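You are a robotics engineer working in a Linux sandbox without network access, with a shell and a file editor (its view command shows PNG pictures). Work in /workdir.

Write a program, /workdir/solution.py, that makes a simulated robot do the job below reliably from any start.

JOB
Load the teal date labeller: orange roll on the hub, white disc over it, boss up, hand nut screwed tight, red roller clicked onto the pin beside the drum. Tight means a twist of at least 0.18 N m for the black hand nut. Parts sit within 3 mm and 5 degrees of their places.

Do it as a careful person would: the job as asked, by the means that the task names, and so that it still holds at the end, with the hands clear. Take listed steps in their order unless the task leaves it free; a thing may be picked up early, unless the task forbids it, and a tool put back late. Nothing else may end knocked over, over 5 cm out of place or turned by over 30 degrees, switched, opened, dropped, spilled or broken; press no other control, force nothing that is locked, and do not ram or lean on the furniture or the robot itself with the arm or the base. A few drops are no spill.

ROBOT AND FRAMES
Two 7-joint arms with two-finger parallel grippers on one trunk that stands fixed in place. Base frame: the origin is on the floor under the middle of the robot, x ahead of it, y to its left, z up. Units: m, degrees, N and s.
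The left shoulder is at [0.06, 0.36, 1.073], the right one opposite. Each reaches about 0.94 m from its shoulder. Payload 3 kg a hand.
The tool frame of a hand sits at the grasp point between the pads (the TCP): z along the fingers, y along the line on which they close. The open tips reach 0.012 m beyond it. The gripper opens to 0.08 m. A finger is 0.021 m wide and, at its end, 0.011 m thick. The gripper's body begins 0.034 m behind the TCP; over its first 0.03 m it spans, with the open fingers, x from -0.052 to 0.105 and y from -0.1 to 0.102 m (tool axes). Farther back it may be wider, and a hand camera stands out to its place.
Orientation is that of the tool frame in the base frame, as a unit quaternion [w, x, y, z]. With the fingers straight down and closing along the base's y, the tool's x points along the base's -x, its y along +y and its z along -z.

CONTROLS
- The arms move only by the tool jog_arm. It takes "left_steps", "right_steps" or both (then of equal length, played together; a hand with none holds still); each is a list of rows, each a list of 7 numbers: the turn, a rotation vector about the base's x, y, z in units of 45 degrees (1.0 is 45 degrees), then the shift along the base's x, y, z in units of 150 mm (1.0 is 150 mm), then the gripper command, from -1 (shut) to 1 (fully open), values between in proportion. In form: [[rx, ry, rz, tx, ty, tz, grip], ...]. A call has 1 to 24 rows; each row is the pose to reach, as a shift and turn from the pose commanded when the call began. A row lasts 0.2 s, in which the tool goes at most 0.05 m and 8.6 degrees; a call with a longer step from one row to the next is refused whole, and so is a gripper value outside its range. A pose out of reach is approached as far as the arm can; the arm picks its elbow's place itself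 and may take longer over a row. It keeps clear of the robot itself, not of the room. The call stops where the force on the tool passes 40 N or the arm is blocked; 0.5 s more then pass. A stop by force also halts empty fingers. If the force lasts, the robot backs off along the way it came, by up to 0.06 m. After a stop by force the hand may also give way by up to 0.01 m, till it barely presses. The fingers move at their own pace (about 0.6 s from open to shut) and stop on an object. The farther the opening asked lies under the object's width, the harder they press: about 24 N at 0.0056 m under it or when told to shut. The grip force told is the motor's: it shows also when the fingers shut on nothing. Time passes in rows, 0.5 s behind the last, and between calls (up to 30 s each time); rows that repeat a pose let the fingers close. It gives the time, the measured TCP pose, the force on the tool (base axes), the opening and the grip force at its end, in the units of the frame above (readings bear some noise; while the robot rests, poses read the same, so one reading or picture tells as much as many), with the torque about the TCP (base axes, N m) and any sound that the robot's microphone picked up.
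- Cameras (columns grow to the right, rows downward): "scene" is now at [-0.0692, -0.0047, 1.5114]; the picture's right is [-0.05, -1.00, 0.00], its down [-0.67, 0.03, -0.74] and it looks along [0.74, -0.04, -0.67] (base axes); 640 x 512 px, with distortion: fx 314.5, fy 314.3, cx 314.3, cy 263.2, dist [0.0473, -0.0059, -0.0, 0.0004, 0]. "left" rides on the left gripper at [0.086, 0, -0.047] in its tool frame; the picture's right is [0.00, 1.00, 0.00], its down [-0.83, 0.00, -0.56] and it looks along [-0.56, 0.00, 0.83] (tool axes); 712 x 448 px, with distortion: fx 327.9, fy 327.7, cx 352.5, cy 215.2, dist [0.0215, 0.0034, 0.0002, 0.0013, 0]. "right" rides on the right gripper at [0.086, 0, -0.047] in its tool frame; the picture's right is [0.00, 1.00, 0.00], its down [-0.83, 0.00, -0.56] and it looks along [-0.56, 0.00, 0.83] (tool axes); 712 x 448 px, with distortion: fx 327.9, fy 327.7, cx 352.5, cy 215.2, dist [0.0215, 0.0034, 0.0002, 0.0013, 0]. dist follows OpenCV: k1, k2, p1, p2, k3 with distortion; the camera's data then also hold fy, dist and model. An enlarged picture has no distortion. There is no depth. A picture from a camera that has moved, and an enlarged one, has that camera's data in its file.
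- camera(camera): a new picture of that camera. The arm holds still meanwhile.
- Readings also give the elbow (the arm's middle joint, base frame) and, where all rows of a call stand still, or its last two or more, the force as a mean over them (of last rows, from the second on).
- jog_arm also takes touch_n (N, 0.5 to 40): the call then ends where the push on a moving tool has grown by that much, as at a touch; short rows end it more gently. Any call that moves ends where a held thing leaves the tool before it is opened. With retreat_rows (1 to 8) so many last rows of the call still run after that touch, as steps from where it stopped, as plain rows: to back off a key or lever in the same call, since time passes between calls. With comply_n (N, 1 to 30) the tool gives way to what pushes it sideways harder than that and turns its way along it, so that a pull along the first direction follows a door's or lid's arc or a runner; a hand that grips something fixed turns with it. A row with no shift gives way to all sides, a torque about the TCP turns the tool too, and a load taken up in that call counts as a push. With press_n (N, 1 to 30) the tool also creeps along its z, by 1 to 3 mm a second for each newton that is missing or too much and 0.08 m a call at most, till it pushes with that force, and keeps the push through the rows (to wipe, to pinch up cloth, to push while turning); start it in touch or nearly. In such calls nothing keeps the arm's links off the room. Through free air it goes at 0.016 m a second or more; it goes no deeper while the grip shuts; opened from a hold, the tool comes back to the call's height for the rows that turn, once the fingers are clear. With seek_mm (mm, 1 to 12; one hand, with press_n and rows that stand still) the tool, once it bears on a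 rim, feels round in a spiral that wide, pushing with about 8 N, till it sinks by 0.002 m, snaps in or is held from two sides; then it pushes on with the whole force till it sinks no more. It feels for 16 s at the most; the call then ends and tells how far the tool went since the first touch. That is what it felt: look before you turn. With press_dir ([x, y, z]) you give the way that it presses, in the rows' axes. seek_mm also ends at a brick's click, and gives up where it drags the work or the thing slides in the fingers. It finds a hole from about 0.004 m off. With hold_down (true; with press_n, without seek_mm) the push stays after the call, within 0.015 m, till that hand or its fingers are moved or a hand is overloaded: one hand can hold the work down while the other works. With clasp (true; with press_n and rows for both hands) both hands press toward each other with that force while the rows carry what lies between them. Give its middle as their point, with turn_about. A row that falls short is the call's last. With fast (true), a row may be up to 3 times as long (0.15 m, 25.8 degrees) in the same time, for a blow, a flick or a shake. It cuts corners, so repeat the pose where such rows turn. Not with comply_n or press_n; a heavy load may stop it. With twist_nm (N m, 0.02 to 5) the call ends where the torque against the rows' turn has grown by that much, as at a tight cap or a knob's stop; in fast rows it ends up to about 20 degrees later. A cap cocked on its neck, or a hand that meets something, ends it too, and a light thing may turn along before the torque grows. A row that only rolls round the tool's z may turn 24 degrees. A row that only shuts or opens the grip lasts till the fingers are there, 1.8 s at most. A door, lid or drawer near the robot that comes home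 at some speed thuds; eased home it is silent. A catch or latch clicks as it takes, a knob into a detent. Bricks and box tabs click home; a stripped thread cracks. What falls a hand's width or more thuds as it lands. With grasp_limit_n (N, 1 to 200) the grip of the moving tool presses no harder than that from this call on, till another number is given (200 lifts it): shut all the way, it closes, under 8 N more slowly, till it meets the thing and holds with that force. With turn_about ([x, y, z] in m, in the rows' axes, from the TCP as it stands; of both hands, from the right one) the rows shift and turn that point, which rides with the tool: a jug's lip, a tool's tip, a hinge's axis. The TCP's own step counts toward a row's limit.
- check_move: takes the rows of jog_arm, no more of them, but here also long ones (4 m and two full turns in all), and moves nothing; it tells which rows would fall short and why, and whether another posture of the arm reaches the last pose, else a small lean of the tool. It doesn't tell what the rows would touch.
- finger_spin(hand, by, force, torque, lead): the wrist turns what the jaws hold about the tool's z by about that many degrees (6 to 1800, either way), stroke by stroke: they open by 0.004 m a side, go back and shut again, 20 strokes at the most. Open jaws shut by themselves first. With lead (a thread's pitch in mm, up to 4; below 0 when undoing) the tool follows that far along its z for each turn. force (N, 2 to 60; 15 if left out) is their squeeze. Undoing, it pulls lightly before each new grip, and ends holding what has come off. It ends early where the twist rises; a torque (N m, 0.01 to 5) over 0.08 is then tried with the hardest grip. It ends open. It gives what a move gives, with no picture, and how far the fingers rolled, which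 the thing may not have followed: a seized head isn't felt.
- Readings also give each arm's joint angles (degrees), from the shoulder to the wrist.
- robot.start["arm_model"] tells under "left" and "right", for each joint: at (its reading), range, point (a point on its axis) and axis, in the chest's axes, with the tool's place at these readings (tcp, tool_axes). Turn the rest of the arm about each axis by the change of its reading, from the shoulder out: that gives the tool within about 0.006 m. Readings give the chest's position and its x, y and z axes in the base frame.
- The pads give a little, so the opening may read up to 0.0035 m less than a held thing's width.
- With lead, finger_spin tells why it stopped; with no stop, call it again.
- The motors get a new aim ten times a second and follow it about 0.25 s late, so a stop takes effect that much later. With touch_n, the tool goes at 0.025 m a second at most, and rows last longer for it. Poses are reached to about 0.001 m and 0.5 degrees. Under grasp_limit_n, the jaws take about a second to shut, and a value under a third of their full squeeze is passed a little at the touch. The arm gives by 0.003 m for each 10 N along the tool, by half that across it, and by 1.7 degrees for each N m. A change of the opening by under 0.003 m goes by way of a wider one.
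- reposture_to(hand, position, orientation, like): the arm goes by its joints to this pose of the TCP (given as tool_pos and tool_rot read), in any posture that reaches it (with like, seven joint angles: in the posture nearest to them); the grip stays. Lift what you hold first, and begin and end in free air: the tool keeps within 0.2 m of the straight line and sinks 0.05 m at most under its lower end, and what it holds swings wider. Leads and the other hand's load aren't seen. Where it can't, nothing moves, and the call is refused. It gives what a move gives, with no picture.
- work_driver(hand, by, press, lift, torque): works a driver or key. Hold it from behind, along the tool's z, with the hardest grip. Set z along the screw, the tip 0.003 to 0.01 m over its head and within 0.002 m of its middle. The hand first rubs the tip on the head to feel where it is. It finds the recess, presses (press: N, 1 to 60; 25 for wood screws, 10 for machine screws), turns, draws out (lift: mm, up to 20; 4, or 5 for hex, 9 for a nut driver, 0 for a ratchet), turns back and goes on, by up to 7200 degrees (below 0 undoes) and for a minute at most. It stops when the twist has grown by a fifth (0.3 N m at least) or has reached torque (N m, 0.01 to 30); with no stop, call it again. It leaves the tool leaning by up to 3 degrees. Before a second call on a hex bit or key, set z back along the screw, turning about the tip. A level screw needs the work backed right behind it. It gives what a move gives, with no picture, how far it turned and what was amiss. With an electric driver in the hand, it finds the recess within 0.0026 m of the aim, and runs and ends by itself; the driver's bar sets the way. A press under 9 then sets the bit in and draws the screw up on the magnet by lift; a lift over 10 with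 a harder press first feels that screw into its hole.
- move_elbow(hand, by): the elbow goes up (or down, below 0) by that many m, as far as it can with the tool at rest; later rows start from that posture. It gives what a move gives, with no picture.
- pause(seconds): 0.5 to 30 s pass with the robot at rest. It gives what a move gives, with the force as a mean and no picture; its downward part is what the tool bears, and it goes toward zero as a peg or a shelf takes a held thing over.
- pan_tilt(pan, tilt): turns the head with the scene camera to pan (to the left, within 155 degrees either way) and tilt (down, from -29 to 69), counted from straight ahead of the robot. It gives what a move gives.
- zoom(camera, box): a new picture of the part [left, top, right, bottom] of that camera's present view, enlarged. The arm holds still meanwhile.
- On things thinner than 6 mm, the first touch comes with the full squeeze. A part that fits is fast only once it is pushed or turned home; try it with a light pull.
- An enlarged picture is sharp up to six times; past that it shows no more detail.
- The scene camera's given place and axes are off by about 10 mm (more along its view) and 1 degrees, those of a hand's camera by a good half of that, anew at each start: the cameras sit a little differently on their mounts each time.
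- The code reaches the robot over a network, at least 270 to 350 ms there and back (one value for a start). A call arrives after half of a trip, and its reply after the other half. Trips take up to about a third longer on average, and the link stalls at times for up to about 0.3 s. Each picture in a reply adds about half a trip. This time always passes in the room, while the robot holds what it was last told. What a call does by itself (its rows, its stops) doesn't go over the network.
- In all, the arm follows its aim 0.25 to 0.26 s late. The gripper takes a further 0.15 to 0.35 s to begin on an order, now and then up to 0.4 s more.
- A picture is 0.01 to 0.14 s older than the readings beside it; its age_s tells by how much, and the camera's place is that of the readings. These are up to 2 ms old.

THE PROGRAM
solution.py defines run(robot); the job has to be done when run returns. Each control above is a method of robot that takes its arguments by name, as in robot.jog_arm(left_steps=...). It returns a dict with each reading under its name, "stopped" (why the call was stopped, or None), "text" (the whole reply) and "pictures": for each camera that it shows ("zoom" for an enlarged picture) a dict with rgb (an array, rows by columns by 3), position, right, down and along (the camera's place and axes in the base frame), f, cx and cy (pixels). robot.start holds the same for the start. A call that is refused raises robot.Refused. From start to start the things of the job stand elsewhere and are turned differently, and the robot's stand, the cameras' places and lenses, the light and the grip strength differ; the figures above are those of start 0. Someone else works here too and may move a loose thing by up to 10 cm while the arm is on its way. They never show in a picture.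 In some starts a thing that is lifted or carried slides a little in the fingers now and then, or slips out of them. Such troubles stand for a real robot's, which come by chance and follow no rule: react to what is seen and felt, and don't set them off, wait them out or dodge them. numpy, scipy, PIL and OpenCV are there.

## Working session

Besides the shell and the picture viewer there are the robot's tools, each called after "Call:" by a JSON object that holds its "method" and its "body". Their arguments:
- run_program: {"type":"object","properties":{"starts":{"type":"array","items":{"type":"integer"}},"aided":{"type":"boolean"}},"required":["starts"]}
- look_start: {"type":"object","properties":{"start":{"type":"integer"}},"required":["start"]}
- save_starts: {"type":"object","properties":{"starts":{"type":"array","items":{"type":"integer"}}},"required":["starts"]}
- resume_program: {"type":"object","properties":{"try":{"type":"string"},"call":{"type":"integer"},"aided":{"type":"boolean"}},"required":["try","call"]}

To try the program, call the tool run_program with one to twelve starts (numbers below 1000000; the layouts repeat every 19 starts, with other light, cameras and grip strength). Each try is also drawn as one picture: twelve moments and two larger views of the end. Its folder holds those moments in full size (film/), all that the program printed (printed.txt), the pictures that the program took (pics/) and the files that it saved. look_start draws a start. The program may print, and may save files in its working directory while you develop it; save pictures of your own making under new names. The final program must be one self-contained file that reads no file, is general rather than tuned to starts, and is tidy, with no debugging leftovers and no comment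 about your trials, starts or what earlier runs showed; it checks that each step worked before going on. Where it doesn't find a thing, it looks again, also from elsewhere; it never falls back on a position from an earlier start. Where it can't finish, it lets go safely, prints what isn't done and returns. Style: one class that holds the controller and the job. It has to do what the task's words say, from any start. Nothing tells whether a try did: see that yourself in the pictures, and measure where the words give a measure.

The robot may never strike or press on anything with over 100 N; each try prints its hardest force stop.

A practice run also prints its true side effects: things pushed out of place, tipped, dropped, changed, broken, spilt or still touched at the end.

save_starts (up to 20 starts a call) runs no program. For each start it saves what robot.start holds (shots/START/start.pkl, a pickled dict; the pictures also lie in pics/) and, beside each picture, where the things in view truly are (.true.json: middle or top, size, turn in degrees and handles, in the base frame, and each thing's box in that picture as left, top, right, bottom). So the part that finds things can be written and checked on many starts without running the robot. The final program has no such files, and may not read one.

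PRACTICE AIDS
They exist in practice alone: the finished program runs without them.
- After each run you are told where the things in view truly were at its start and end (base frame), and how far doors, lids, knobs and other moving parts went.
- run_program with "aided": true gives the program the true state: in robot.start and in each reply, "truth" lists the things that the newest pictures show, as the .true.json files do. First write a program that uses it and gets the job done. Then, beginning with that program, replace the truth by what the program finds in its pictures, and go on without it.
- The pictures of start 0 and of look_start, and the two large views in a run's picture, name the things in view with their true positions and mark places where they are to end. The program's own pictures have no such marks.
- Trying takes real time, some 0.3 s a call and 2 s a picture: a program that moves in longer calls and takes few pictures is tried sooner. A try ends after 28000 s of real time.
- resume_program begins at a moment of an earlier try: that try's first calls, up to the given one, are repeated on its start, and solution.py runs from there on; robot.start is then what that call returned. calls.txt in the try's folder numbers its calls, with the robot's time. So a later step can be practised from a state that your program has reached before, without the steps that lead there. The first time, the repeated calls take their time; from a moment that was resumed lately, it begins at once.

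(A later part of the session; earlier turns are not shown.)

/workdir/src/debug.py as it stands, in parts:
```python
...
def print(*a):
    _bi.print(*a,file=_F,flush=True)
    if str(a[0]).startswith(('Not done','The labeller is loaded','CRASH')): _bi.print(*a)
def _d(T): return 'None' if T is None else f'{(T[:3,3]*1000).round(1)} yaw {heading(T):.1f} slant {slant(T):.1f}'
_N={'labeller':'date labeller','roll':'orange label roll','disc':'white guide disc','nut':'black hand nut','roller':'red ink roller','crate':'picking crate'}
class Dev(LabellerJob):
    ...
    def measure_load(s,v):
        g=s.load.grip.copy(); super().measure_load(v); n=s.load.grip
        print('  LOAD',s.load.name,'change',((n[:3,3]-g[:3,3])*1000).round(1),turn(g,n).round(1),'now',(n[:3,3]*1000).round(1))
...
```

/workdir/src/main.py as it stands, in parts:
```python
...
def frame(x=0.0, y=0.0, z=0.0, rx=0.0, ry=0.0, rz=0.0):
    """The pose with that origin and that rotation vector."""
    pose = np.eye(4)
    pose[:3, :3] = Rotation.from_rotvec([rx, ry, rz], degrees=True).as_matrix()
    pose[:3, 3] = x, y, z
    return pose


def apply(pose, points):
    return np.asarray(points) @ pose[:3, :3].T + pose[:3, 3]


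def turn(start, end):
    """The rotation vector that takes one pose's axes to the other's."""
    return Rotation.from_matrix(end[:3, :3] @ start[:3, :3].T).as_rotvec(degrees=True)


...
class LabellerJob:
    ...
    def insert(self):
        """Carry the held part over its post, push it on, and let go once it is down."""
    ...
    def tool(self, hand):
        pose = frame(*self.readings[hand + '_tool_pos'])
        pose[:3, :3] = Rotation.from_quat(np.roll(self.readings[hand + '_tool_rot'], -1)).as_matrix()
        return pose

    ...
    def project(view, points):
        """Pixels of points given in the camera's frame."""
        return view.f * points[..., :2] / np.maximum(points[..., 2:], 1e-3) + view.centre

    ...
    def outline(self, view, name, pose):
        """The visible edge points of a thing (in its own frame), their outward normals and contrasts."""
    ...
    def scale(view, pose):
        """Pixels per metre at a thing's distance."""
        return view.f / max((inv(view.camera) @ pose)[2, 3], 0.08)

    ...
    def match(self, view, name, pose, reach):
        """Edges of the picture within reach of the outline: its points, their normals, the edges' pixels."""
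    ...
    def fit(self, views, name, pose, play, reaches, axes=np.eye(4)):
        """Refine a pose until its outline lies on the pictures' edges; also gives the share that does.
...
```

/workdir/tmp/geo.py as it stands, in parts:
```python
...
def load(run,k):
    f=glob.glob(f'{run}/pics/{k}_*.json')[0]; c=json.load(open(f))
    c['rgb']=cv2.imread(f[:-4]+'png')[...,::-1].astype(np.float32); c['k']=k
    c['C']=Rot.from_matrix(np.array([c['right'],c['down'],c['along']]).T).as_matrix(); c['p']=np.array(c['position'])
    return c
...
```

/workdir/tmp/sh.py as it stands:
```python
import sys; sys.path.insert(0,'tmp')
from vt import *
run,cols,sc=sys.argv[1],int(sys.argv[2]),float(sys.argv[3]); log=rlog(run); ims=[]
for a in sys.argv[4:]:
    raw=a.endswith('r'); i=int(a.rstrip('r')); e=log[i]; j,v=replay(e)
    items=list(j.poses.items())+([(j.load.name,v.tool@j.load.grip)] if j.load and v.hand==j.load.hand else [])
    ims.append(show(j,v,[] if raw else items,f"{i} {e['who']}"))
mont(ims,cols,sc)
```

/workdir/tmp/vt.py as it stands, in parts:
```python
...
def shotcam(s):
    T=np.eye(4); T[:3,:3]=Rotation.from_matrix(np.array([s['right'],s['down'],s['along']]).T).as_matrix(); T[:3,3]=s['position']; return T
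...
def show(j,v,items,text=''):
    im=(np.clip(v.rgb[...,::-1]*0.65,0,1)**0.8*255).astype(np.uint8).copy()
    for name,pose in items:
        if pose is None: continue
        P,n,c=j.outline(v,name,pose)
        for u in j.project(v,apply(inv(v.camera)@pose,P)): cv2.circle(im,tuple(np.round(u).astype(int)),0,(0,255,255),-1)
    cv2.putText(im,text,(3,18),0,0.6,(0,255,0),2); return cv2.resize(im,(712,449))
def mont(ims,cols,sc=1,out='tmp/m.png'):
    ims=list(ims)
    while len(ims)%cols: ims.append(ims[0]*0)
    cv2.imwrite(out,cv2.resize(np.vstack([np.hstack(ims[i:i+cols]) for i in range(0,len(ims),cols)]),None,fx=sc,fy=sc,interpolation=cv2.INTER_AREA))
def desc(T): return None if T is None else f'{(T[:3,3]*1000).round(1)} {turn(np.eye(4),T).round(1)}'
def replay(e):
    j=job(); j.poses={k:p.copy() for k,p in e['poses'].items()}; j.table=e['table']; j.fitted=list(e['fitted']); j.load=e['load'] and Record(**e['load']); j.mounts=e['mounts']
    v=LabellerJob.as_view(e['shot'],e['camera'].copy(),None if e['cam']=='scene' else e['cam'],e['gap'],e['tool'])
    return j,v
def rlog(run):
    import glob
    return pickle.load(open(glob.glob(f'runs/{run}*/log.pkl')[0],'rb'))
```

```bash
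cd /workdir && grep -n -B7 -A3 "slipped" runs/014_start5/printed.txt | sed -e 's/ T\[[^]]*\]//' | cut -c1-200 | head -60; echo ======; grep -n -B6 -A2 "slipped" runs/014_start6/printed.txt | sed -e 's/ T\[[^]]*\]//' | cut -c1-200 | head -40; grep -h "LOAD" runs/014_start[0-9]*/printed.txt | awk '{print}' | cut -c1-120 | awk -F'change' '{print $2}' | head -0; for s in 0 1 2 3 4 5 6 8 9 10 11; do echo "s$s: $(grep LOAD runs/014_start$s/printed.txt | sed 's/.*now//' | tr -d '\n')"; done
```

```text
174-  LOOK 27 c112 right hover
175-  fit roll [measure_load] [ 823.7 -151.   937.9] yaw 5.1 slant 1.3 share 0.19 moved [-1.1 -0.3 -1. ] truth [0.825, -0.15, 0.941] yaw 4.0 tilt 1 [0.93, 0.953]
176-  fit roll [measure_load] [ 824.3 -150.8  932.4] yaw 5.1 slant 1.0 share 0.86 moved [-1.2 -0.3  0.4] truth [0.825, -0.15, 0.941] yaw 4.0 tilt 1 [0.93, 0.953]
177-  LOAD roll change [1.2 0.  6.5] [0.2 0.6 0. ] now [ 4.2  0.  27.2]
178-  fit labeller [follow_labeller] [ 790.9 -120.5  850.5] yaw 138.3 slant 0.0 share 0.53 moved [ 0.3 -0.1  0. ] truth [0.791, -0.121, 0.887] yaw 139.0 tilt 0 [0.85, 0.924]
179-   c113 t206.6 r n6  at [ 823.1 -150.3 1070.4] yaw 16 err [-2.2  0.1 -0.1] 0.1 F[-1.1, -0.1, 0.5] gap 0.0539 33.7  
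180-   c114 t209.5 r n8  at [ 676.8 -156.9 1071. ] yaw 18 err [0.3 1.  0.5] 0.2 F[0.4, -0.6, 1.3] gap 0.0002 27.0 stopped in row 8 (right hand): the held thing left the tool; the comma {'heard': 'thud
181:Trying to put the roll on the hub: the roll slipped out of the fingers.
182-   c115 t211.5 r n2  at [ 676.9 -157.  1070.5] yaw 18 err [ 0.1 -0.1 -0.5] 0.2 F[-0.5, 0.5, 0.4] gap 0.0799 0.0  
183-  LOOK 28 c116 right look_from_above
184-  fit labeller [follow_labeller] [ 790.3 -120.8  850.5] yaw 138.5 slant 0.0 share 0.93 moved [-0.2 -0.3  0. ] truth [0.791, -0.121, 0.887] yaw 139.0 tilt 0 [0.85, 0.924]
--
195-   c121 t221.0 r n3  at [ 651.5 -165.4  890.6] yaw 29 err [-0.8  0.3  0.5] 0.4 F[0.4, -0.4, 0.2] gap 0.0799 0.0  
196-   c122 t222.6 r n1 {'touch_n': 4} at [ 652.5 -167.1  871.7] yaw 28 err [ 0.2 -1.4 -0.4] 0.2 F[-0.2, -0.1, 0.1] gap 0.0799 0.0  
197-  LOOK 30 c123 right pick
198-  fit roll [place_part] [ 651.5 -165.9  850.8] yaw -0.0 slant 0.0 share 0.82 moved [ 0.2 -0.2 -0.1] truth [0.651, -0.166, 0.861] yaw 5.0 tilt 0 [0.85, 0.872]
199-   c124 t224.1 r n1  at [ 651.6 -165.5  872.2] yaw 28 err [0.1 0.4 0.2] 0.3 F[-0.6, 0.2, 0.4] gap 0.0799 0.1  
200-   c125 t226.3 r n2  at [ 651.7 -165.9  872.1] yaw 28 err [ 0.1 -0.4 -0.1] 0.0 F[-0.3, -0.5, 0.0] gap 0.0548 34.8  
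201-   c126 t228.7 r n5  at [ 651.6 -165.4  921.8] yaw 28 err [ 0.1  0.5 -0.2] 0.3 F[0.4, 0.5, 0.7] gap 0.0001 24.7 stopped in row 5 (right hand): the held thing left the tool; the comma 
202:Trying to put the roll on the hub: the roll slipped out of the fingers.
203-   c127 t230.6 r n2  at [ 651.6 -165.4  921.7] yaw 28 err [ 0.   0.  -0.1] 0.0 F[0.1, 0.5, -0.2] gap 0.08 0.0  
204-   c128 t232.3 r n4  at [ 653.  -164.2 1071.6] yaw 28 err [1.4 1.2 1.1] 0.2 F[-0.2, -0.2, 0.3] gap 0.08 0.1  
205-   c129 t233.7 r n3  at [ 675.3 -158.5 1070.3] yaw 18 err [-1.  -0.4 -0.2] 0.2 F[0.1, 0.1, 0.3] gap 0.08 0.0  
--
258-   c159 t280.9 r n8  at [ 823.  -151.  1070.4] yaw 15 err [-0.1 -0.2 -0.1] 0.3 F[-0.3, 0.2, 0.1] gap 0.0538 34.1  
259-   c160 t283.0 r n6  at [ 822.6 -151.3  966. ] yaw 15 err [-0.5 -0.5  1.2] 0.4 F[-0.4, -1.0, -0.1] gap 0.0538 34.4  
260-  LOOK 38 c161 right hover
261-  fit roll [measure_load] [ 823.4 -151.1  939.8] yaw -12.8 slant 0.9 share 0.85 moved [-0.6 -0.2  0.1] truth [0.824, -0.151, 0.948] yaw -18.0 tilt 1 [0.936, 0.96]
262-  LOAD roll change [ 0.6 -0.  -0.2] [ 0.1 -0.6  0. ] now [ 3.  0. 26.]
263-  fit labeller [follow_labeller] [ 791.  -119.7  850.5] yaw 138.3 slant 0.0 share 0.42 moved [0.4 1.1 0. ] truth [0.791, -0.121, 0.887] yaw 139.0 tilt 0 [0.85, 0.924]
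264-   c162 t285.6 r n6  at [ 822.5 -150.  1068.5] yaw 15 err [-0.1  1.3 -2. ] 0.1 F[-0.1, 0.9, 0.0] gap 0.0443 0.1  
265:Trying to put the roll on the hub: the roll slipped out of the fingers.
266-   c163 t287.4 r n2  at [ 822.5 -149.9 1069.2] yaw 15 err [0.  0.1 0.7] 0.0 F[-0.4, -0.3, 0.1] gap 0.08 0.0  {'heard': 'thud'}
267-   c164 t289.9 r n4  at [ 677.9 -157.3 1070.4] yaw 18 err [ 1.3  0.8 -0.1] 0.3 F[0.5, -0.7, 0.7] gap 0.08 0.1  
268-  LOOK 39 c165 right look_from_above
======
61-  LOOK 13 c44 right pick
62-  fit roll [place_part] [567.3 118.  849.8] yaw -0.0 slant 0.0 share 0.88 moved [-0.4  0.2  0. ] truth [0.568, 0.119, 0.861] yaw 34.0 tilt 0 [0.85, 0.872]
63-   c45 t83.5 r n1  at [566.8 116.8 870. ] yaw 43 err [-0.5 -1.2  0.2] 0.4 F[0.6, 0.1, 1.1] gap 0.0793 0.0  
64-   c46 t84.5 r n1  at [567.4 118.2 869.3] yaw 44 err [ 0.1  0.2 -0.5] 0.3 F[1.1, -0.5, -0.7] gap 0.0793 0.1  
65-   c47 t86.8 r n2  at [567.2 118.3 868.9] yaw 44 err [-0.2  0.1 -0.4] 0.0 F[0.5, 0.2, -0.1] gap 0.0545 22.9  
66-   c48 t89.6 r n5  at [567.1 118.2 921.3] yaw 43 err [-0.2  0.2  1.5] 0.3 F[0.9, 0.3, -1.1] gap 0.0003 16.3 stopped in row 5 (right hand): the held thing left the tool; the comma 
67:Trying to put the roll on the hub: the roll slipped out of the fingers.
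68-   c49 t91.6 r n2  at [567.1 118.2 921.3] yaw 43 err [0. 0. 0.] 0.0 F[-0.2, 0.0, -0.5] gap 0.08 0.0  
69-   c50 t93.3 r n4  at [ 567.2  116.9 1070.4] yaw 43 err [ 0.1 -1.3  0.6] 0.0 F[0.3, 0.2, -1.3] gap 0.08 0.0  
--
150-  fit roll [measure_load] [ 662.1 -204.1  910.9] yaw -29.0 slant 0.3 share 0.87 moved [-0.3 -0.1  0.2] truth [0.664, -0.203, 0.922] yaw 3.0 tilt 0 [0.911, 0.933]
151-  LOAD roll change [ 0.3  0.  -0.2] [-0.   0.1  0. ] now [ 0.2 -0.5 30.9]
152-The roll has not gone home; lifting it again.
153-   c98 t156.3 r n1 {'touch_n': 8} at [ 661.9 -204.7  968. ] yaw 14 err [-0.4 -1.1  1.3] 0.1 F[0.5, -0.6, -0.4] gap 0.0541 22.3  
154-Trying to put the roll on the hub: the roll does not go onto its post.
155-   c99 t158.8 r n12  at [664.1 -84.3 967.7] yaw 24 err [  -1.6 -105.7   -0.3] 8.1 F[-0.7, 0.7, 0.0] gap 0.0 0.6 stopped in row 8 (right hand): the held thing left the tool; the comma 
156:Trying to put the roll on the hub: the roll slipped out of the fingers.
157-   c100 t160.6 r n2  at [664.6 -85.9 967.2] yaw 24 err [ 0.5 -1.6 -0.5] 0.3 F[-0.1, 0.7, 0.2] gap 0.0801 0.1  
158-   c101 t162.0 r n3  at [ 665.4  -87.7 1071.7] yaw 24 err [ 0.8 -1.8  1.9] 0.0 F[-0.5, 0.5, -1.3] gap 0.0801 0.0  
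s0:  [-0.6  0.6 20.4] [-0.4  0.7 20.4] [-0.5  0.7 20.4] [-0.4  0.7 20.4] [-0.3  0.7 20.2] [-0.4  0.7 20.3] [-0.4  0.7 20.3] [-0.4  0.7 20.4]
s1:  [ 0.3 -0.  19.9] [ 0.4  0.  19.9] [ 0.3 -0.  19.9] [ 0.4  0.  19.9] [ 0.2 -0.  20. ] [ 0.3  0.  19.9] [ 0.3 -0.  20. ] [ 0.3  0.  19.9]
s2:  [-1.1  0.5 20.6] [-0.1  0.8 20.3] [-0.3  0.8 20.4] [-0.1  0.9 20.3] [-0.3  0.8 20.4] [-0.1  0.9 20.3] [-0.2  0.8 20.4] [-0.1  0.9 20.3]
s3:  [ 0.3 -0.  20.3] [ 0.3 -0.  20.4] [ 0.1 -0.1 20.4] [ 0.3 -0.  20.4] [ 0.1 -0.1 20.5] [ 0.3 -0.  20.4] [ 0.1 -0.1 20.5] [ 0.3 -0.  20.4]
s4:  [ 1.3  0.3 18.6] [ 1.   0.3 18.8] [ 0.  -0.  20.4] [ 0.2 -0.  20.3] [ 0.  -0.  20.4] [ 0.3  0.  20.3] [ 0.1 -0.  20.4] [ 0.3  0.  20.3] [ 0.1 -0.  20.4] [ 0.3  0.  20.3]
s5:  [ 3.4  0.  20.1] [ 3.3  0.  20.2] [ 3.3  0.  20.2] [ 3.3 -0.  20.2] [ 4.2  0.  27.2] [ 2.5  0.1 20.2] [ 2.4  0.  26.2] [ 3.  0. 26.]
s6:  [ 0.  -0.4 31. ] [-0.2 -0.5 31.1] [ 0.2 -0.5 30.9] [-0.  -0.5 31. ] [ 0.2 -0.5 30.9] [-0.1 -0.5 31.1] [ 0.2 -0.5 30.9] [-0.  -0.5 31. ] [ 0.2 -0.5 30.9]
s8:  [-0.  -0.3 20.1] [ 0.2 -0.4 20.1] [-0.  -0.4 20.1] [ 0.1 -0.3 20.1] [-0.  -0.3 20.1] [ 0.2 -0.4 20.1] [-0.  -0.4 20.1] [ 0.2 -0.3 20.1]
s9:  [-0.4  0.  20.1] [-0.6  0.1 20.1] [-0.9  0.  20.2] [-0.8  0.1 20.2] [-0.9  0.  20.2] [-0.8  0.1 20.2] [-0.8  0.  20.2] [-0.8  0.1 20.2] [-0.9  0.  20.3] [-0.7  0.  20.2] [-0.9  0.  20.3] [-0.7  0.1 20.2] [-0.9  0.  20.3] [-0.7  0.  20.2] [-0.9  0.  20.3] [-0.7  0.1 20.2]
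s10:  [ 0.4 -0.2 21.3] [ 0.6 -0.2 21.3] [ 0.5 -0.2 21.3] [ 0.7 -0.2 21.3] [ 0.5 -0.2 21.3] [ 0.7 -0.2 21.3] [ 0.6 -0.3 21.3] [ 0.7 -0.2 21.3]
s11:  [ 3.2  0.3 20.3] [ 3.2  0.4 20.3] [ 3.2  0.3 20.3] [ 3.2  0.4 20.3] [ 3.2  0.3 20.3] [ 3.2  0.4 20.3] [ 3.2  0.3 20.3] [ 3.2  0.3 20.3]
```

View /workdir/runs/014_start5/film.png

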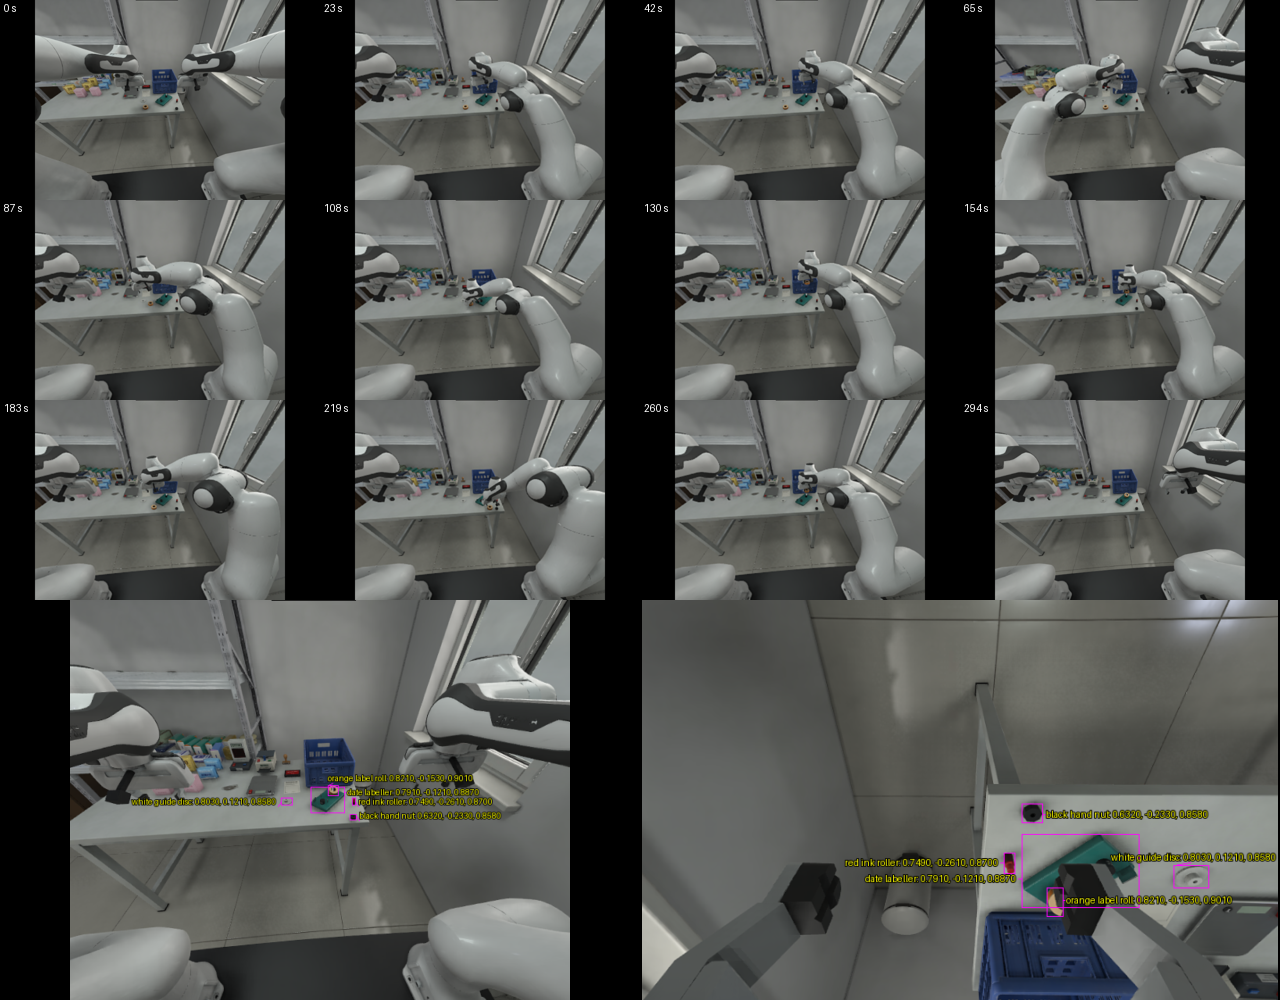

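```bash
cd /workdir && grep -h "follow_labeller" runs/014_start[0-9]*/printed.txt | awk '{for(i=1;i<=NF;i++) if($i=="share") print $(i+1)}' | sort | uniq -c | awk '{printf "%s:%s ", $2,$1}'; echo; python3 tmp/sh.py 014_start5 2 1.0 27 27r 38 38r
```

```text
0.41:1 0.42:1 0.47:1 0.51:1 0.53:2 0.57:6 0.58:1 0.59:1 0.67:1 0.68:1 0.69:1 0.70:2 0.71:4 0.72:2 0.73:3 0.74:7 0.75:4 0.76:8 0.77:5 0.78:1 0.79:3 0.80:7 0.81:4 0.82:5 0.83:1 0.84:2 0.85:4 0.86:1 0.87:1 0.88:2 0.89:1 0.91:2 0.92:3 0.93:5 0.94:5 0.95:4 0.96:1 0.97:1 Traceback (most recent call last):
  File "/workdir/tmp/sh.py", line 7, in <module>
    ims.append(show(j,v,[] if raw else items,f"{i} {e['who']}"))
               ~~~~^^^^^^^^^^^^^^^^^^^^^^^^^^^^^^^^^^^^^^^^^^^^
  File "/workdir/tmp/vt.py", line 19, in show
    P,n,c=j.outline(v,name,pose)
          ~~~~~~~~~^^^^^^^^^^^^^
  File "/workdir/src/main.py", line 913, in outline
    edges = np.vstack(edges)
    return _nx.concatenate(arrs, 0, dtype=dtype, casting=casting)
           ~~~~~~~~~~~~~~~^^^^^^^^^^^^^^^^^^^^^^^^^^^^^^^^^^^^^^^
ValueError: need at least one array to concatenate
```

View /workdir/tmp/m.png

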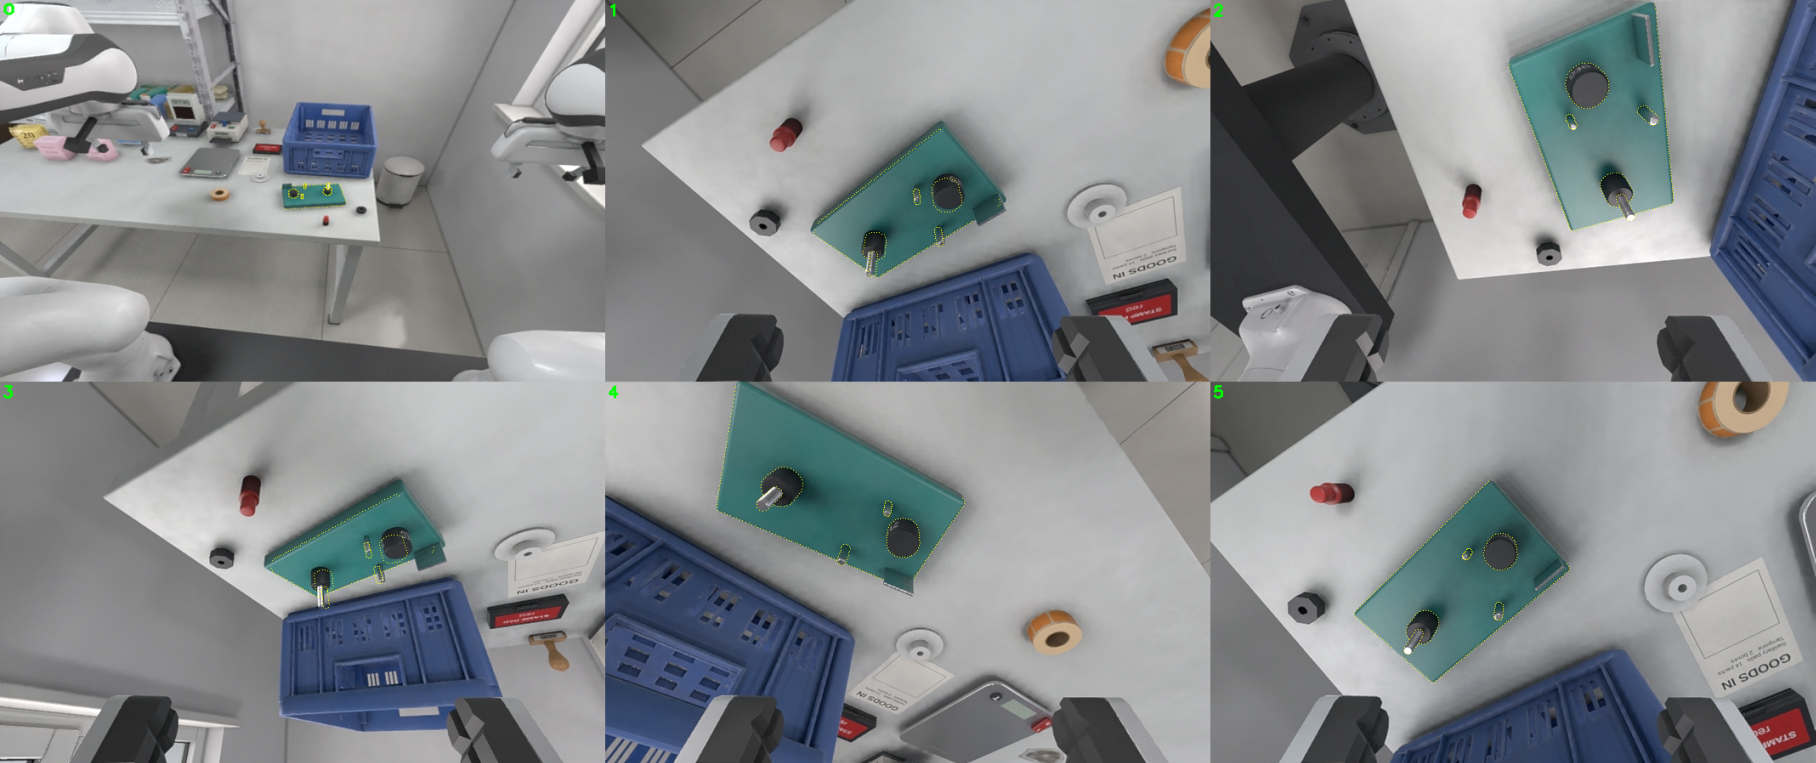

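```bash
cd /workdir && sed -i "s/if pose is None: continue/if pose is None: continue\n        if name=='crate': name='crate walls'/" tmp/vt.py && python3 tmp/sh.py 014_start5 2 0.9 27 27r 38 38r
```

```text
(no output)
```

View /workdir/tmp/m.png

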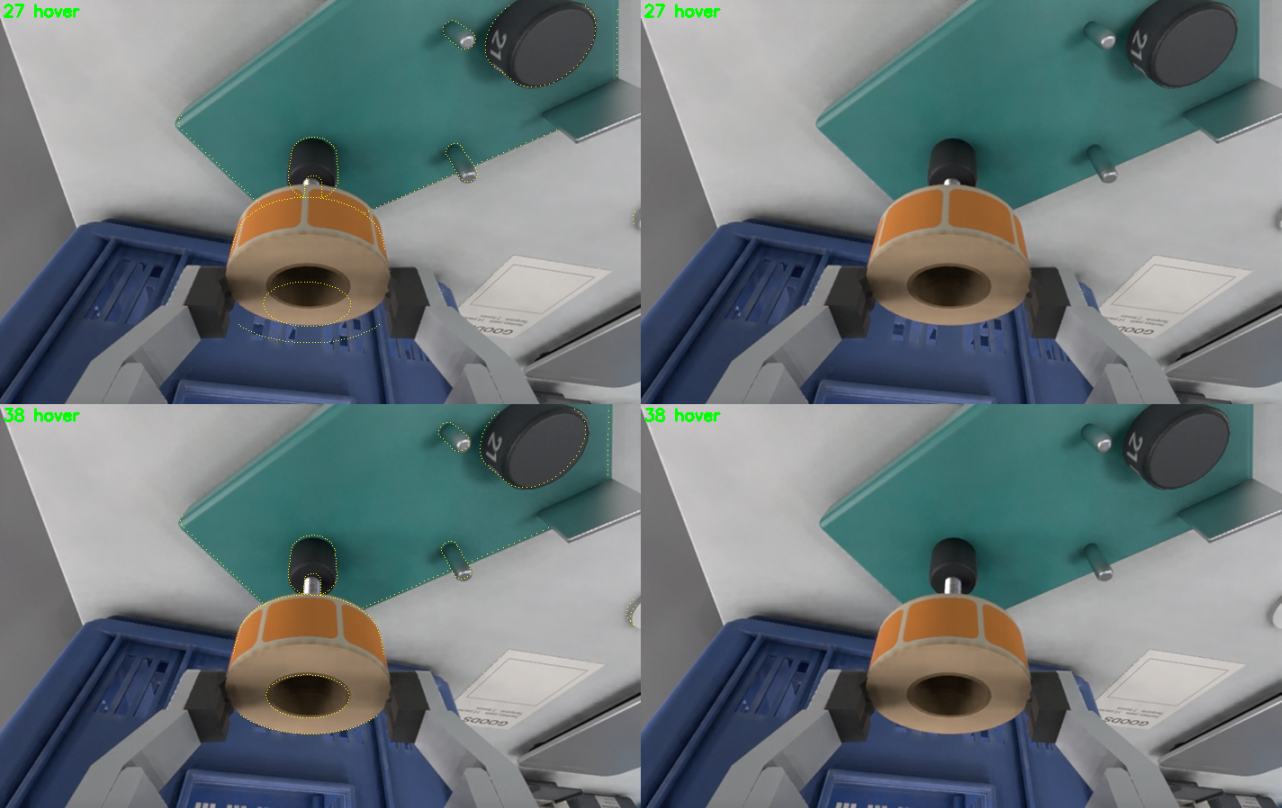

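```bash
cd /workdir && cat > tmp/res.py <<'E'
import sys; sys.path.insert(0,'tmp')
from vt import *
run=sys.argv[1]; log=rlog(run); ims=[]
for a in sys.argv[2:]:
    e=log[int(a)]; j,v=replay(e)
    if j.load: j.measure_load(v)
    pose,share=j.fit([v],'labeller',j.poses['labeller'],(0.002,0.002,0,0,0,1.5),(0.005,0.0025,0.0012))
    print(a,desc(j.poses['labeller']),desc(pose),share, j.scale(v,pose))
    P,n,px,cnt=j.match(v,'labeller',pose,0.004)
    pr=j.project(v,apply(inv(v.camera)@pose,P)); m=((px-pr)*n).sum(1)
    im=(np.clip(v.rgb[...,::-1]*0.65,0,1)**0.8*255).astype(np.uint8).copy()
    for u in j.project(v,apply(inv(v.camera)@pose,j.outline(v,'labeller',pose)[0])): cv2.circle(im,tuple(np.round(u).astype(int)),0,(255,0,255),-1)
    for u,nn,d in zip(pr,n,m): cv2.line(im,tuple(np.round(u).astype(int)),tuple(np.round(u+nn*d*6).astype(int)),(0,255,255) if abs(d)<max(1.2,0.0006*j.scale(v,pose)) else (0,0,255),1)
    ims.append(im)
    p2,s2=j.fit([v],'labeller',pose,(0.002,0.002,0.002,0.5,0.5,1.5),(0.005,0.0025,0.0012)); print('   free',desc(p2),s2, e['truth']['date labeller']['centre'] if e['truth'] else '')
mont(ims,2,0.9)
E
grep -E "LOOK (1[5-9]|2[0-7]) |fit labeller|table" runs/014_start5/printed.txt | cut -c1-130 | head -24; python3 tmp/res.py 014_start5 27 38
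```

```text
  fit labeller [calibrate] [ 790.4 -120.9  849.1] yaw 138.6 slant 0.0 share 0.85 moved [-0.1  4.6 -0.9] truth [0.791, -0.121, 0.88
  table 0.8491
  felt table 0.8505
  fit labeller [calibrate] [ 790.5 -121.1  850.5] yaw 138.5 slant 0.0 share 0.86 moved [0.  4.4 0. ] truth [0.791, -0.121, 0.887] 
  table 0.8505
  fit labeller [calibrate] [ 790.6 -121.7  850.5] yaw 138.6 slant 0.0 share 0.86 moved [3.3 3.1 0. ] truth [0.791, -0.121, 0.887] 
  table 0.8505
Done: survey the table.
  fit labeller [follow_labeller] [ 790.4 -120.7  850.5] yaw 138.6 slant 0.0 share 0.93 moved [-0.3  1.1  0. ] truth [0.791, -0.121
  fit labeller [follow_labeller] [ 790.  -120.9  850.5] yaw 138.5 slant 0.0 share 0.93 moved [-0.3 -0.3  0. ] truth [0.791, -0.121
  LOOK 15 c53 right pick
  LOOK 16 c64 right hover
  fit labeller [follow_labeller] [ 791.  -119.   850.5] yaw 138.1 slant 0.0 share 0.41 moved [1.  1.9 0. ] truth [0.791, -0.121, 0
  LOOK 17 c67 right look_from_above
  fit labeller [follow_labeller] [ 790.3 -121.1  850.5] yaw 138.6 slant 0.0 share 0.94 moved [ 0.2 -0.1  0. ] truth [0.791, -0.121
  LOOK 18 c70 right hover
  fit labeller [follow_labeller] [ 790.9 -120.4  850.5] yaw 138.3 slant 0.0 share 0.53 moved [0.6 0.6 0. ] truth [0.791, -0.121, 0
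  LOOK 19 c73 right look_from_above
  fit labeller [follow_labeller] [ 791.2 -120.4  850.5] yaw 138.6 slant 0.0 share 0.94 moved [0.9 0.7 0. ] truth [0.791, -0.121, 0
  LOOK 20 c76 right hover
  fit labeller [follow_labeller] [ 791.  -120.7  850.5] yaw 138.4 slant 0.0 share 0.58 moved [-0.2 -0.3  0. ] truth [0.791, -0.121
  LOOK 21 c79 right look_from_above
  fit labeller [follow_labeller] [ 791.  -121.   850.5] yaw 138.5 slant 0.0 share 0.93 moved [-0.2 -0.6  0. ] truth [0.791, -0.121
  LOOK 22 c82 right hover
27 [ 790.5 -120.5  850.5] [  0.    0.  138.6] [ 790.9 -120.5  850.5] [  0.    0.  138.3] 0.532 2015.1351789381713
   free [ 790.4 -121.4  852. ] [  0.3   0.4 138.7] 0.8380566801619433 [0.791, -0.121, 0.887]
38 [ 790.6 -120.8  850.5] [  0.    0.  138.5] [ 791.  -119.7  850.5] [  0.    0.  138.3] 0.4216417910447761 1970.3462215546847
   free [ 790.4 -121.   852.7] [  0.3   0.3 138.7] 0.8143939393939394 [0.791, -0.121, 0.887]
```

View /workdir/tmp/m.png

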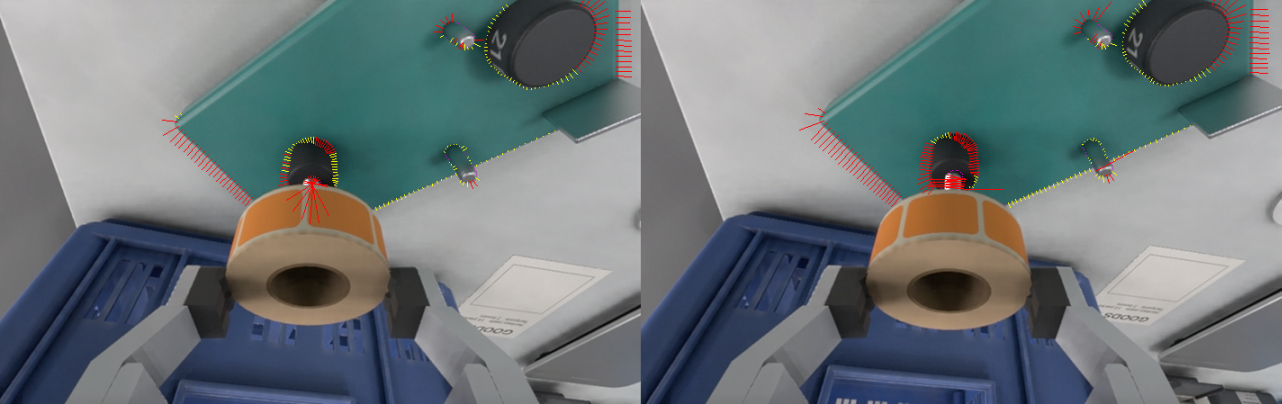

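```bash
cd /workdir && cat > tmp/foc.py <<'E'
import sys; sys.path.insert(0,'tmp')
from vt import *
from scipy.optimize import least_squares
from multiprocessing import Pool
def one(s):
    log=rlog(f'014_start{s}/'[:-1]) if s!=1 else pickle.load(open('runs/014_start1/log.pkl','rb'))
    out=[]
    hov=[e for e in log if e['who']=='hover']
    if not hov: return ''
    h=hov[0]['cam']; t0=hov[0]['truth']['date labeller']['centre']
    es=[e for e in log if e['cam']==h and e['truth'] and np.allclose(e['truth'].get('date labeller',{}).get('centre',[0,0,0]),t0,atol=0.0011) and e['who'] in('look_from_above','hover','insert')]
    es=[e for e in es if e['who']=='look_from_above'][:7]+[e for e in es if e['who']=='hover'][:2]+[e for e in es if e['who']=='insert'][:1]
    M=hov[0]['mounts'][h]; L=hov[0]['poses']['labeller']; V=[]
    for e in es:
        j,v=replay(e); v.camera=v.tool@M; j.poses={k:p for k,p in hov[0]['poses'].items()}
        if j.load: j.measure_load(v)
        V.append((j,v,e['who']))
    def solve(usef):
        p=np.zeros(10); f0=V[0][1].f
        for reach in (0.004,0.002,0.0015):
            ms=[]
            for j,v,w in V:
                v.f=f0*(1+p[9]); v.camera=v.tool@M@frame(*p[3:9]); ms.append(j.match(v,'labeller',frame(p[0],p[1])@L@frame(rz=p[2]),reach))
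            def res(p,split=False):
                T=frame(p[0],p[1])@L@frame(rz=p[2]); r=[]
                for (j,v,w),(P,n,px,c) in zip(V,ms):
                    q=apply(inv(v.tool@M@frame(*p[3:9]))@T,P); r.append(((f0*(1+p[9]*usef)*q[:,:2]/q[:,2:]+v.centre-px)*n).sum(1))
                return r if split else np.concatenate(r)
            p=least_squares(res,p,loss='cauchy',f_scale=0.7,x_scale=[1e-3]*2+[.1]+[1e-3]*3+[.1]*3+[1e-3]).x
        for j,v,w in V: v.f=f0
        return p,[round(float((abs(r)<1.2).sum()/m[3]),2) for r,m in zip(res(p,True),ms)]
    for u in (0,1):
        p,sh=solve(u); out.append(f's{s} {h} f{u} df {p[9]*100*u:.2f}% lab {(p[:2]*1000).round(1)} mount {(p[3:6]*1000).round(1)} {p[6:9].round(2)} {sh}')
    return '\n'.join(out)
with Pool(6) as P:
    for r in P.map(one,[0,1,2,3,5,8,9,10,11]): print(r)
E
python3 tmp/foc.py; nproc
```

```text
s0 left f0 df 0.00% lab [ 0.2 -0.4] mount [-0.1 -0.7  0.2] [-0.1   0.03 -0.07] [0.9, 0.91, 0.85, 0.92, 0.92, 0.7, 0.74, 0.84]
s0 left f1 df -0.40% lab [ 0.2 -0.4] mount [-0.1 -0.7  1.1] [-0.12  0.05 -0.08] [0.9, 0.91, 0.85, 0.91, 0.92, 0.71, 0.75, 0.83]
s1 left f0 df 0.00% lab [1.4 0.6] mount [ 0.1 -1.  -0. ] [-0.18 -0.05  0.07] [0.93, 0.87, 0.58, 0.95, 0.92, 0.62, 0.75, 0.81]
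s1 left f1 df 0.06% lab [1.3 0.6] mount [ 0.1 -1.  -0.1] [-0.18 -0.06  0.08] [0.93, 0.87, 0.58, 0.95, 0.92, 0.61, 0.75, 0.81]
s2 left f0 df 0.00% lab [ 1.4 -0.1] mount [-0.7 -0.5  0. ] [-0.1   0.17 -0.07] [0.91, 0.85, 0.81, 0.93, 0.9, 0.74, 0.75, 0.36, 0.81]
s2 left f1 df -0.18% lab [ 1.5 -0.1] mount [-0.7 -0.4  0.4] [-0.09  0.17 -0.07] [0.91, 0.85, 0.82, 0.93, 0.91, 0.73, 0.76, 0.36, 0.81]
s3 left f0 df 0.00% lab [-0.1 -0.2] mount [ 0.4 -0.   0.2] [ 0.   -0.1   0.06] [0.92, 0.9, 0.55, 0.9, 0.87, 0.88, 0.73, 0.78, 0.66]
s3 left f1 df -0.34% lab [-0.  -0.2] mount [0.4 0.  0.8] [ 0.01 -0.08  0.03] [0.92, 0.9, 0.51, 0.9, 0.87, 0.89, 0.73, 0.8, 0.65]
s5 right f0 df 0.00% lab [ 0.3 -0.1] mount [ 0.4 -2.   0.5] [-0.34 -0.08 -0.07] [0.93, 0.89, 0.75, 0.9, 0.82, 0.93, 0.92, 0.24, 0.8]
s5 right f1 df -0.59% lab [ 0.4 -0. ] mount [ 0.4 -1.8  1.6] [-0.32 -0.07 -0.09] [0.93, 0.93, 0.75, 0.9, 0.8, 0.93, 0.92, 0.23, 0.81]
s8 left f0 df 0.00% lab [ 0.2 -0.4] mount [-0.5 -1.3  0.1] [-0.22  0.07  0.05] [0.93, 0.87, 0.87, 0.94, 0.86, 0.77, 0.78, 0.82]
s8 left f1 df -0.19% lab [ 0.2 -0.5] mount [-0.5 -1.3  0.5] [-0.22  0.06  0.06] [0.93, 0.86, 0.86, 0.94, 0.87, 0.79, 0.8, 0.82]
s9 left f0 df 0.00% lab [-2.1 -2. ] mount [0.1 0.5 0.3] [ 0.11 -0.14  0.38] [0.76, 0.91, 0.86, 0.92, 0.86, 0.86, 0.53, 0.78, 0.82, 0.82]
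s9 left f1 df -0.18% lab [-2.1 -2. ] mount [0.  0.5 0.6] [ 0.11 -0.13  0.38] [0.77, 0.91, 0.86, 0.92, 0.81, 0.87, 0.56, 0.78, 0.82, 0.82]
s10 left f0 df 0.00% lab [-0.6 -0. ] mount [-0.5 -0.1  0.1] [-0.01  0.09 -0.  ] [0.89, 0.86, 0.82, 0.93, 0.88, 0.76, 0.8, 0.87]
s10 left f1 df -0.06% lab [-0.5 -0. ] mount [-0.5 -0.1  0.2] [-0.01  0.1  -0.01] [0.89, 0.86, 0.83, 0.93, 0.88, 0.77, 0.8, 0.88]
s11 left f0 df 0.00% lab [ 0.2 -0.2] mount [-1.   0.3  0.4] [0.06 0.19 0.03] [0.95, 0.88, 0.69, 0.92, 0.85, 0.95, 0.78, 0.75, 0.73]
s11 left f1 df -0.57% lab [ 0.4 -0.3] mount [-1.2  0.4  1.4] [0.07 0.22 0.04] [0.94, 0.88, 0.68, 0.92, 0.84, 0.95, 0.74, 0.78, 0.7]
2
```

```bash
cd /workdir && ls runs/014_start5/pics | head -12; ls runs/014_start5/pics | wc -l; f=$(ls runs/014_start5/pics/*.json | sed -n 8p); echo $f; cat $f | head -c 900; echo; sed -n 60,66p runs/014_start5/calls.txt | cut -c1-200
```

```text
000_left.json
000_left.png
000_right.json
000_right.png
000_scene.json
000_scene.png
003_zoom.json
003_zoom.png
006_zoom.json
006_zoom.png
008_zoom.json
008_zoom.png
86
runs/014_start5/pics/013_zoom.json
{"position": [0.73, -0.2279, 1.1154], "right": [-0.9993, 0.0392, -0.0014], "down": [0.0315, 0.8228, 0.5675], "along": [0.0235, 0.567, -0.8234], "f": 332.0, "cx": 354.0, "cy": 215.8, "age_s": 0.03}
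60 114.4 s jog_arm
61 116.4 s jog_arm
62 119.5 s jog_arm
63 120.6 s jog_arm
64 120.9 s zoom
65 123.2 s jog_arm
66 125.7 s jog_arm
```

```bash
cd /workdir && cat > tmp/drift.py <<'E'
import sys,json,glob; sys.path.insert(0,'tmp')
from vt import *
for s in sys.argv[1:]:
    d=f'runs/{s}'; log=pickle.load(open(d+'/log.pkl','rb')); rows=[]
    for e in log:
        if e['cam']=='scene': continue
        js=json.load(open(f"{d}/pics/{e['call']:03d}_zoom.json")); M=inv(e['tool'])@shotcam(js)
        rows.append((e['who'][:6],e['cam'][0],M[:3,3]*1000,turn(NOM,M),js['age_s'],js['f']))
    for r in rows[:24]: print(r[0],r[1],r[2].round(1),r[3].round(2),r[4],r[5])
E
python3 tmp/drift.py 014_start5
```

```text
Traceback (most recent call last):
  File "/workdir/tmp/drift.py", line 7, in <module>
    js=json.load(open(f"{d}/pics/{e['call']:03d}_zoom.json")); M=inv(e['tool'])@shotcam(js)
                 ~~~~^^^^^^^^^^^^^^^^^^^^^^^^^^^^^^^^^^^^^^^
FileNotFoundError: [Errno 2] No such file or directory: 'runs/014_start5/pics/005_zoom.json'
```

```bash
cd /workdir && ls runs/014_start5/pics | grep json | tr '\n' ' '; python3 - <<'E'
import pickle,sys
sys.path.insert(0,'src')
print([e['call'] for e in pickle.load(open('runs/014_start5/log.pkl','rb'))])
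E
sed -i "s/    for e in log:/    for e,fn in zip(log,sorted(glob.glob(d+'\/pics\/*zoom.json'))):/; s/js=json.load(open(f\"{d}\/pics\/{e\['call'\]:03d}_zoom.json\"))/js=json.load(open(fn))/" tmp/drift.py; python3 tmp/drift.py 014_start5
```

```text
000_left.json 000_right.json 000_scene.json 003_zoom.json 006_zoom.json 008_zoom.json 011_zoom.json 013_zoom.json 016_zoom.json 032_zoom.json 034_zoom.json 037_zoom.json 039_zoom.json 042_zoom.json 046_zoom.json 051_zoom.json 057_zoom.json 062_zoom.json 067_zoom.json 080_zoom.json 084_zoom.json 088_zoom.json 092_zoom.json 095_zoom.json 099_zoom.json 103_zoom.json 106_zoom.json 118_zoom.json 123_zoom.json 128_zoom.json 137_zoom.json 142_zoom.json 147_zoom.json 150_zoom.json 158_zoom.json 162_zoom.json 167_zoom.json 179_zoom.json 182_zoom.json 185_zoom.json 189_zoom.json 192_zoom.json 197_zoom.json [3, 5, 7, 9, 11, 13, 25, 27, 29, 31, 33, 36, 40, 45, 49, 53, 64, 67, 70, 73, 76, 79, 82, 85, 95, 99, 104, 112, 116, 120, 123, 130, 134, 138, 149, 152, 155, 158, 161, 165]
look_f r [ 88.2  -0.2 -46.2] [-0.07 -0.1   0.07] 0.028 332.0
look_f r [ 86.5  -1.5 -46.9] [-0.15 -0.04 -0.16] 0.036 332.0
look_f r [ 87.9  -0.4 -47. ] [0.11 0.02 0.22] 0.049 332.0
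look_f r [ 87.3   1.  -46.6] [ 0.09 -0.03  0.3 ] 0.03 332.0
look_f r [ 87.7  -0.8 -46.6] [ 0.02  0.06 -0.06] 0.02 332.0
look_f l [ 85.9  -1.5 -46.7] [-0.02  0.05 -0.06] 0.024 332.0
look_f l [ 84.1  -0.7 -47.5] [-0.02  0.06 -0.09] 0.031 332.0
look_f l [ 85.8  -1.5 -47.9] [ 0.02 -0.01  0.23] 0.045 332.0
look_f l [ 86.7  -0.  -47.3] [ 0.05 -0.07  0.23] 0.032 332.0
look_f l [ 86.2  -1.8 -47.9] [-0.03 -0.03 -0.05] 0.038 332.0
look_f r [ 87.8  -0.3 -46.5] [ 0.07 -0.04  0.13] 0.033 332.0
pick r [ 87.9  -0.  -46.1] [0.04 0.11 0.06] 0.024 332.0
look_f r [ 88.5  -0.5 -47.7] [ 0.04 -0.08 -0.  ] 0.048 332.0
pick r [ 88.2   0.5 -46.6] [-0.03 -0.05  0.04] 0.049 332.0
pick r [ 87.8   0.4 -46.6] [-0.03 -0.08  0.04] 0.046 332.0
hover r [ 88.   -0.9 -45.9] [0.12 0.09 0.02] 0.023 332.0
look_f r [ 87.7  -0.8 -46.8] [-0.02 -0.05  0.05] 0.032 332.0
hover r [ 87.8  -0.3 -46.3] [-0.05  0.05  0.04] 0.049 332.0
look_f r [ 87.7  -0.9 -46.8] [-0.04  0.12  0.08] 0.038 332.0
hover r [ 88.1   0.  -46.8] [0.04 0.08 0.12] 0.04 332.0
look_f r [ 87.9  -0.3 -46.2] [0.02 0.01 0.02] 0.047 332.0
hover r [ 87.7  -0.4 -46.7] [0.03 0.06 0.08] 0.048 332.0
look_f r [ 87.9  -0.1 -46.8] [-0.04  0.   -0.03] 0.05 332.0
look_f r [ 88.   -0.1 -46.9] [ 0.11 -0.    0.16] 0.035 332.0
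```

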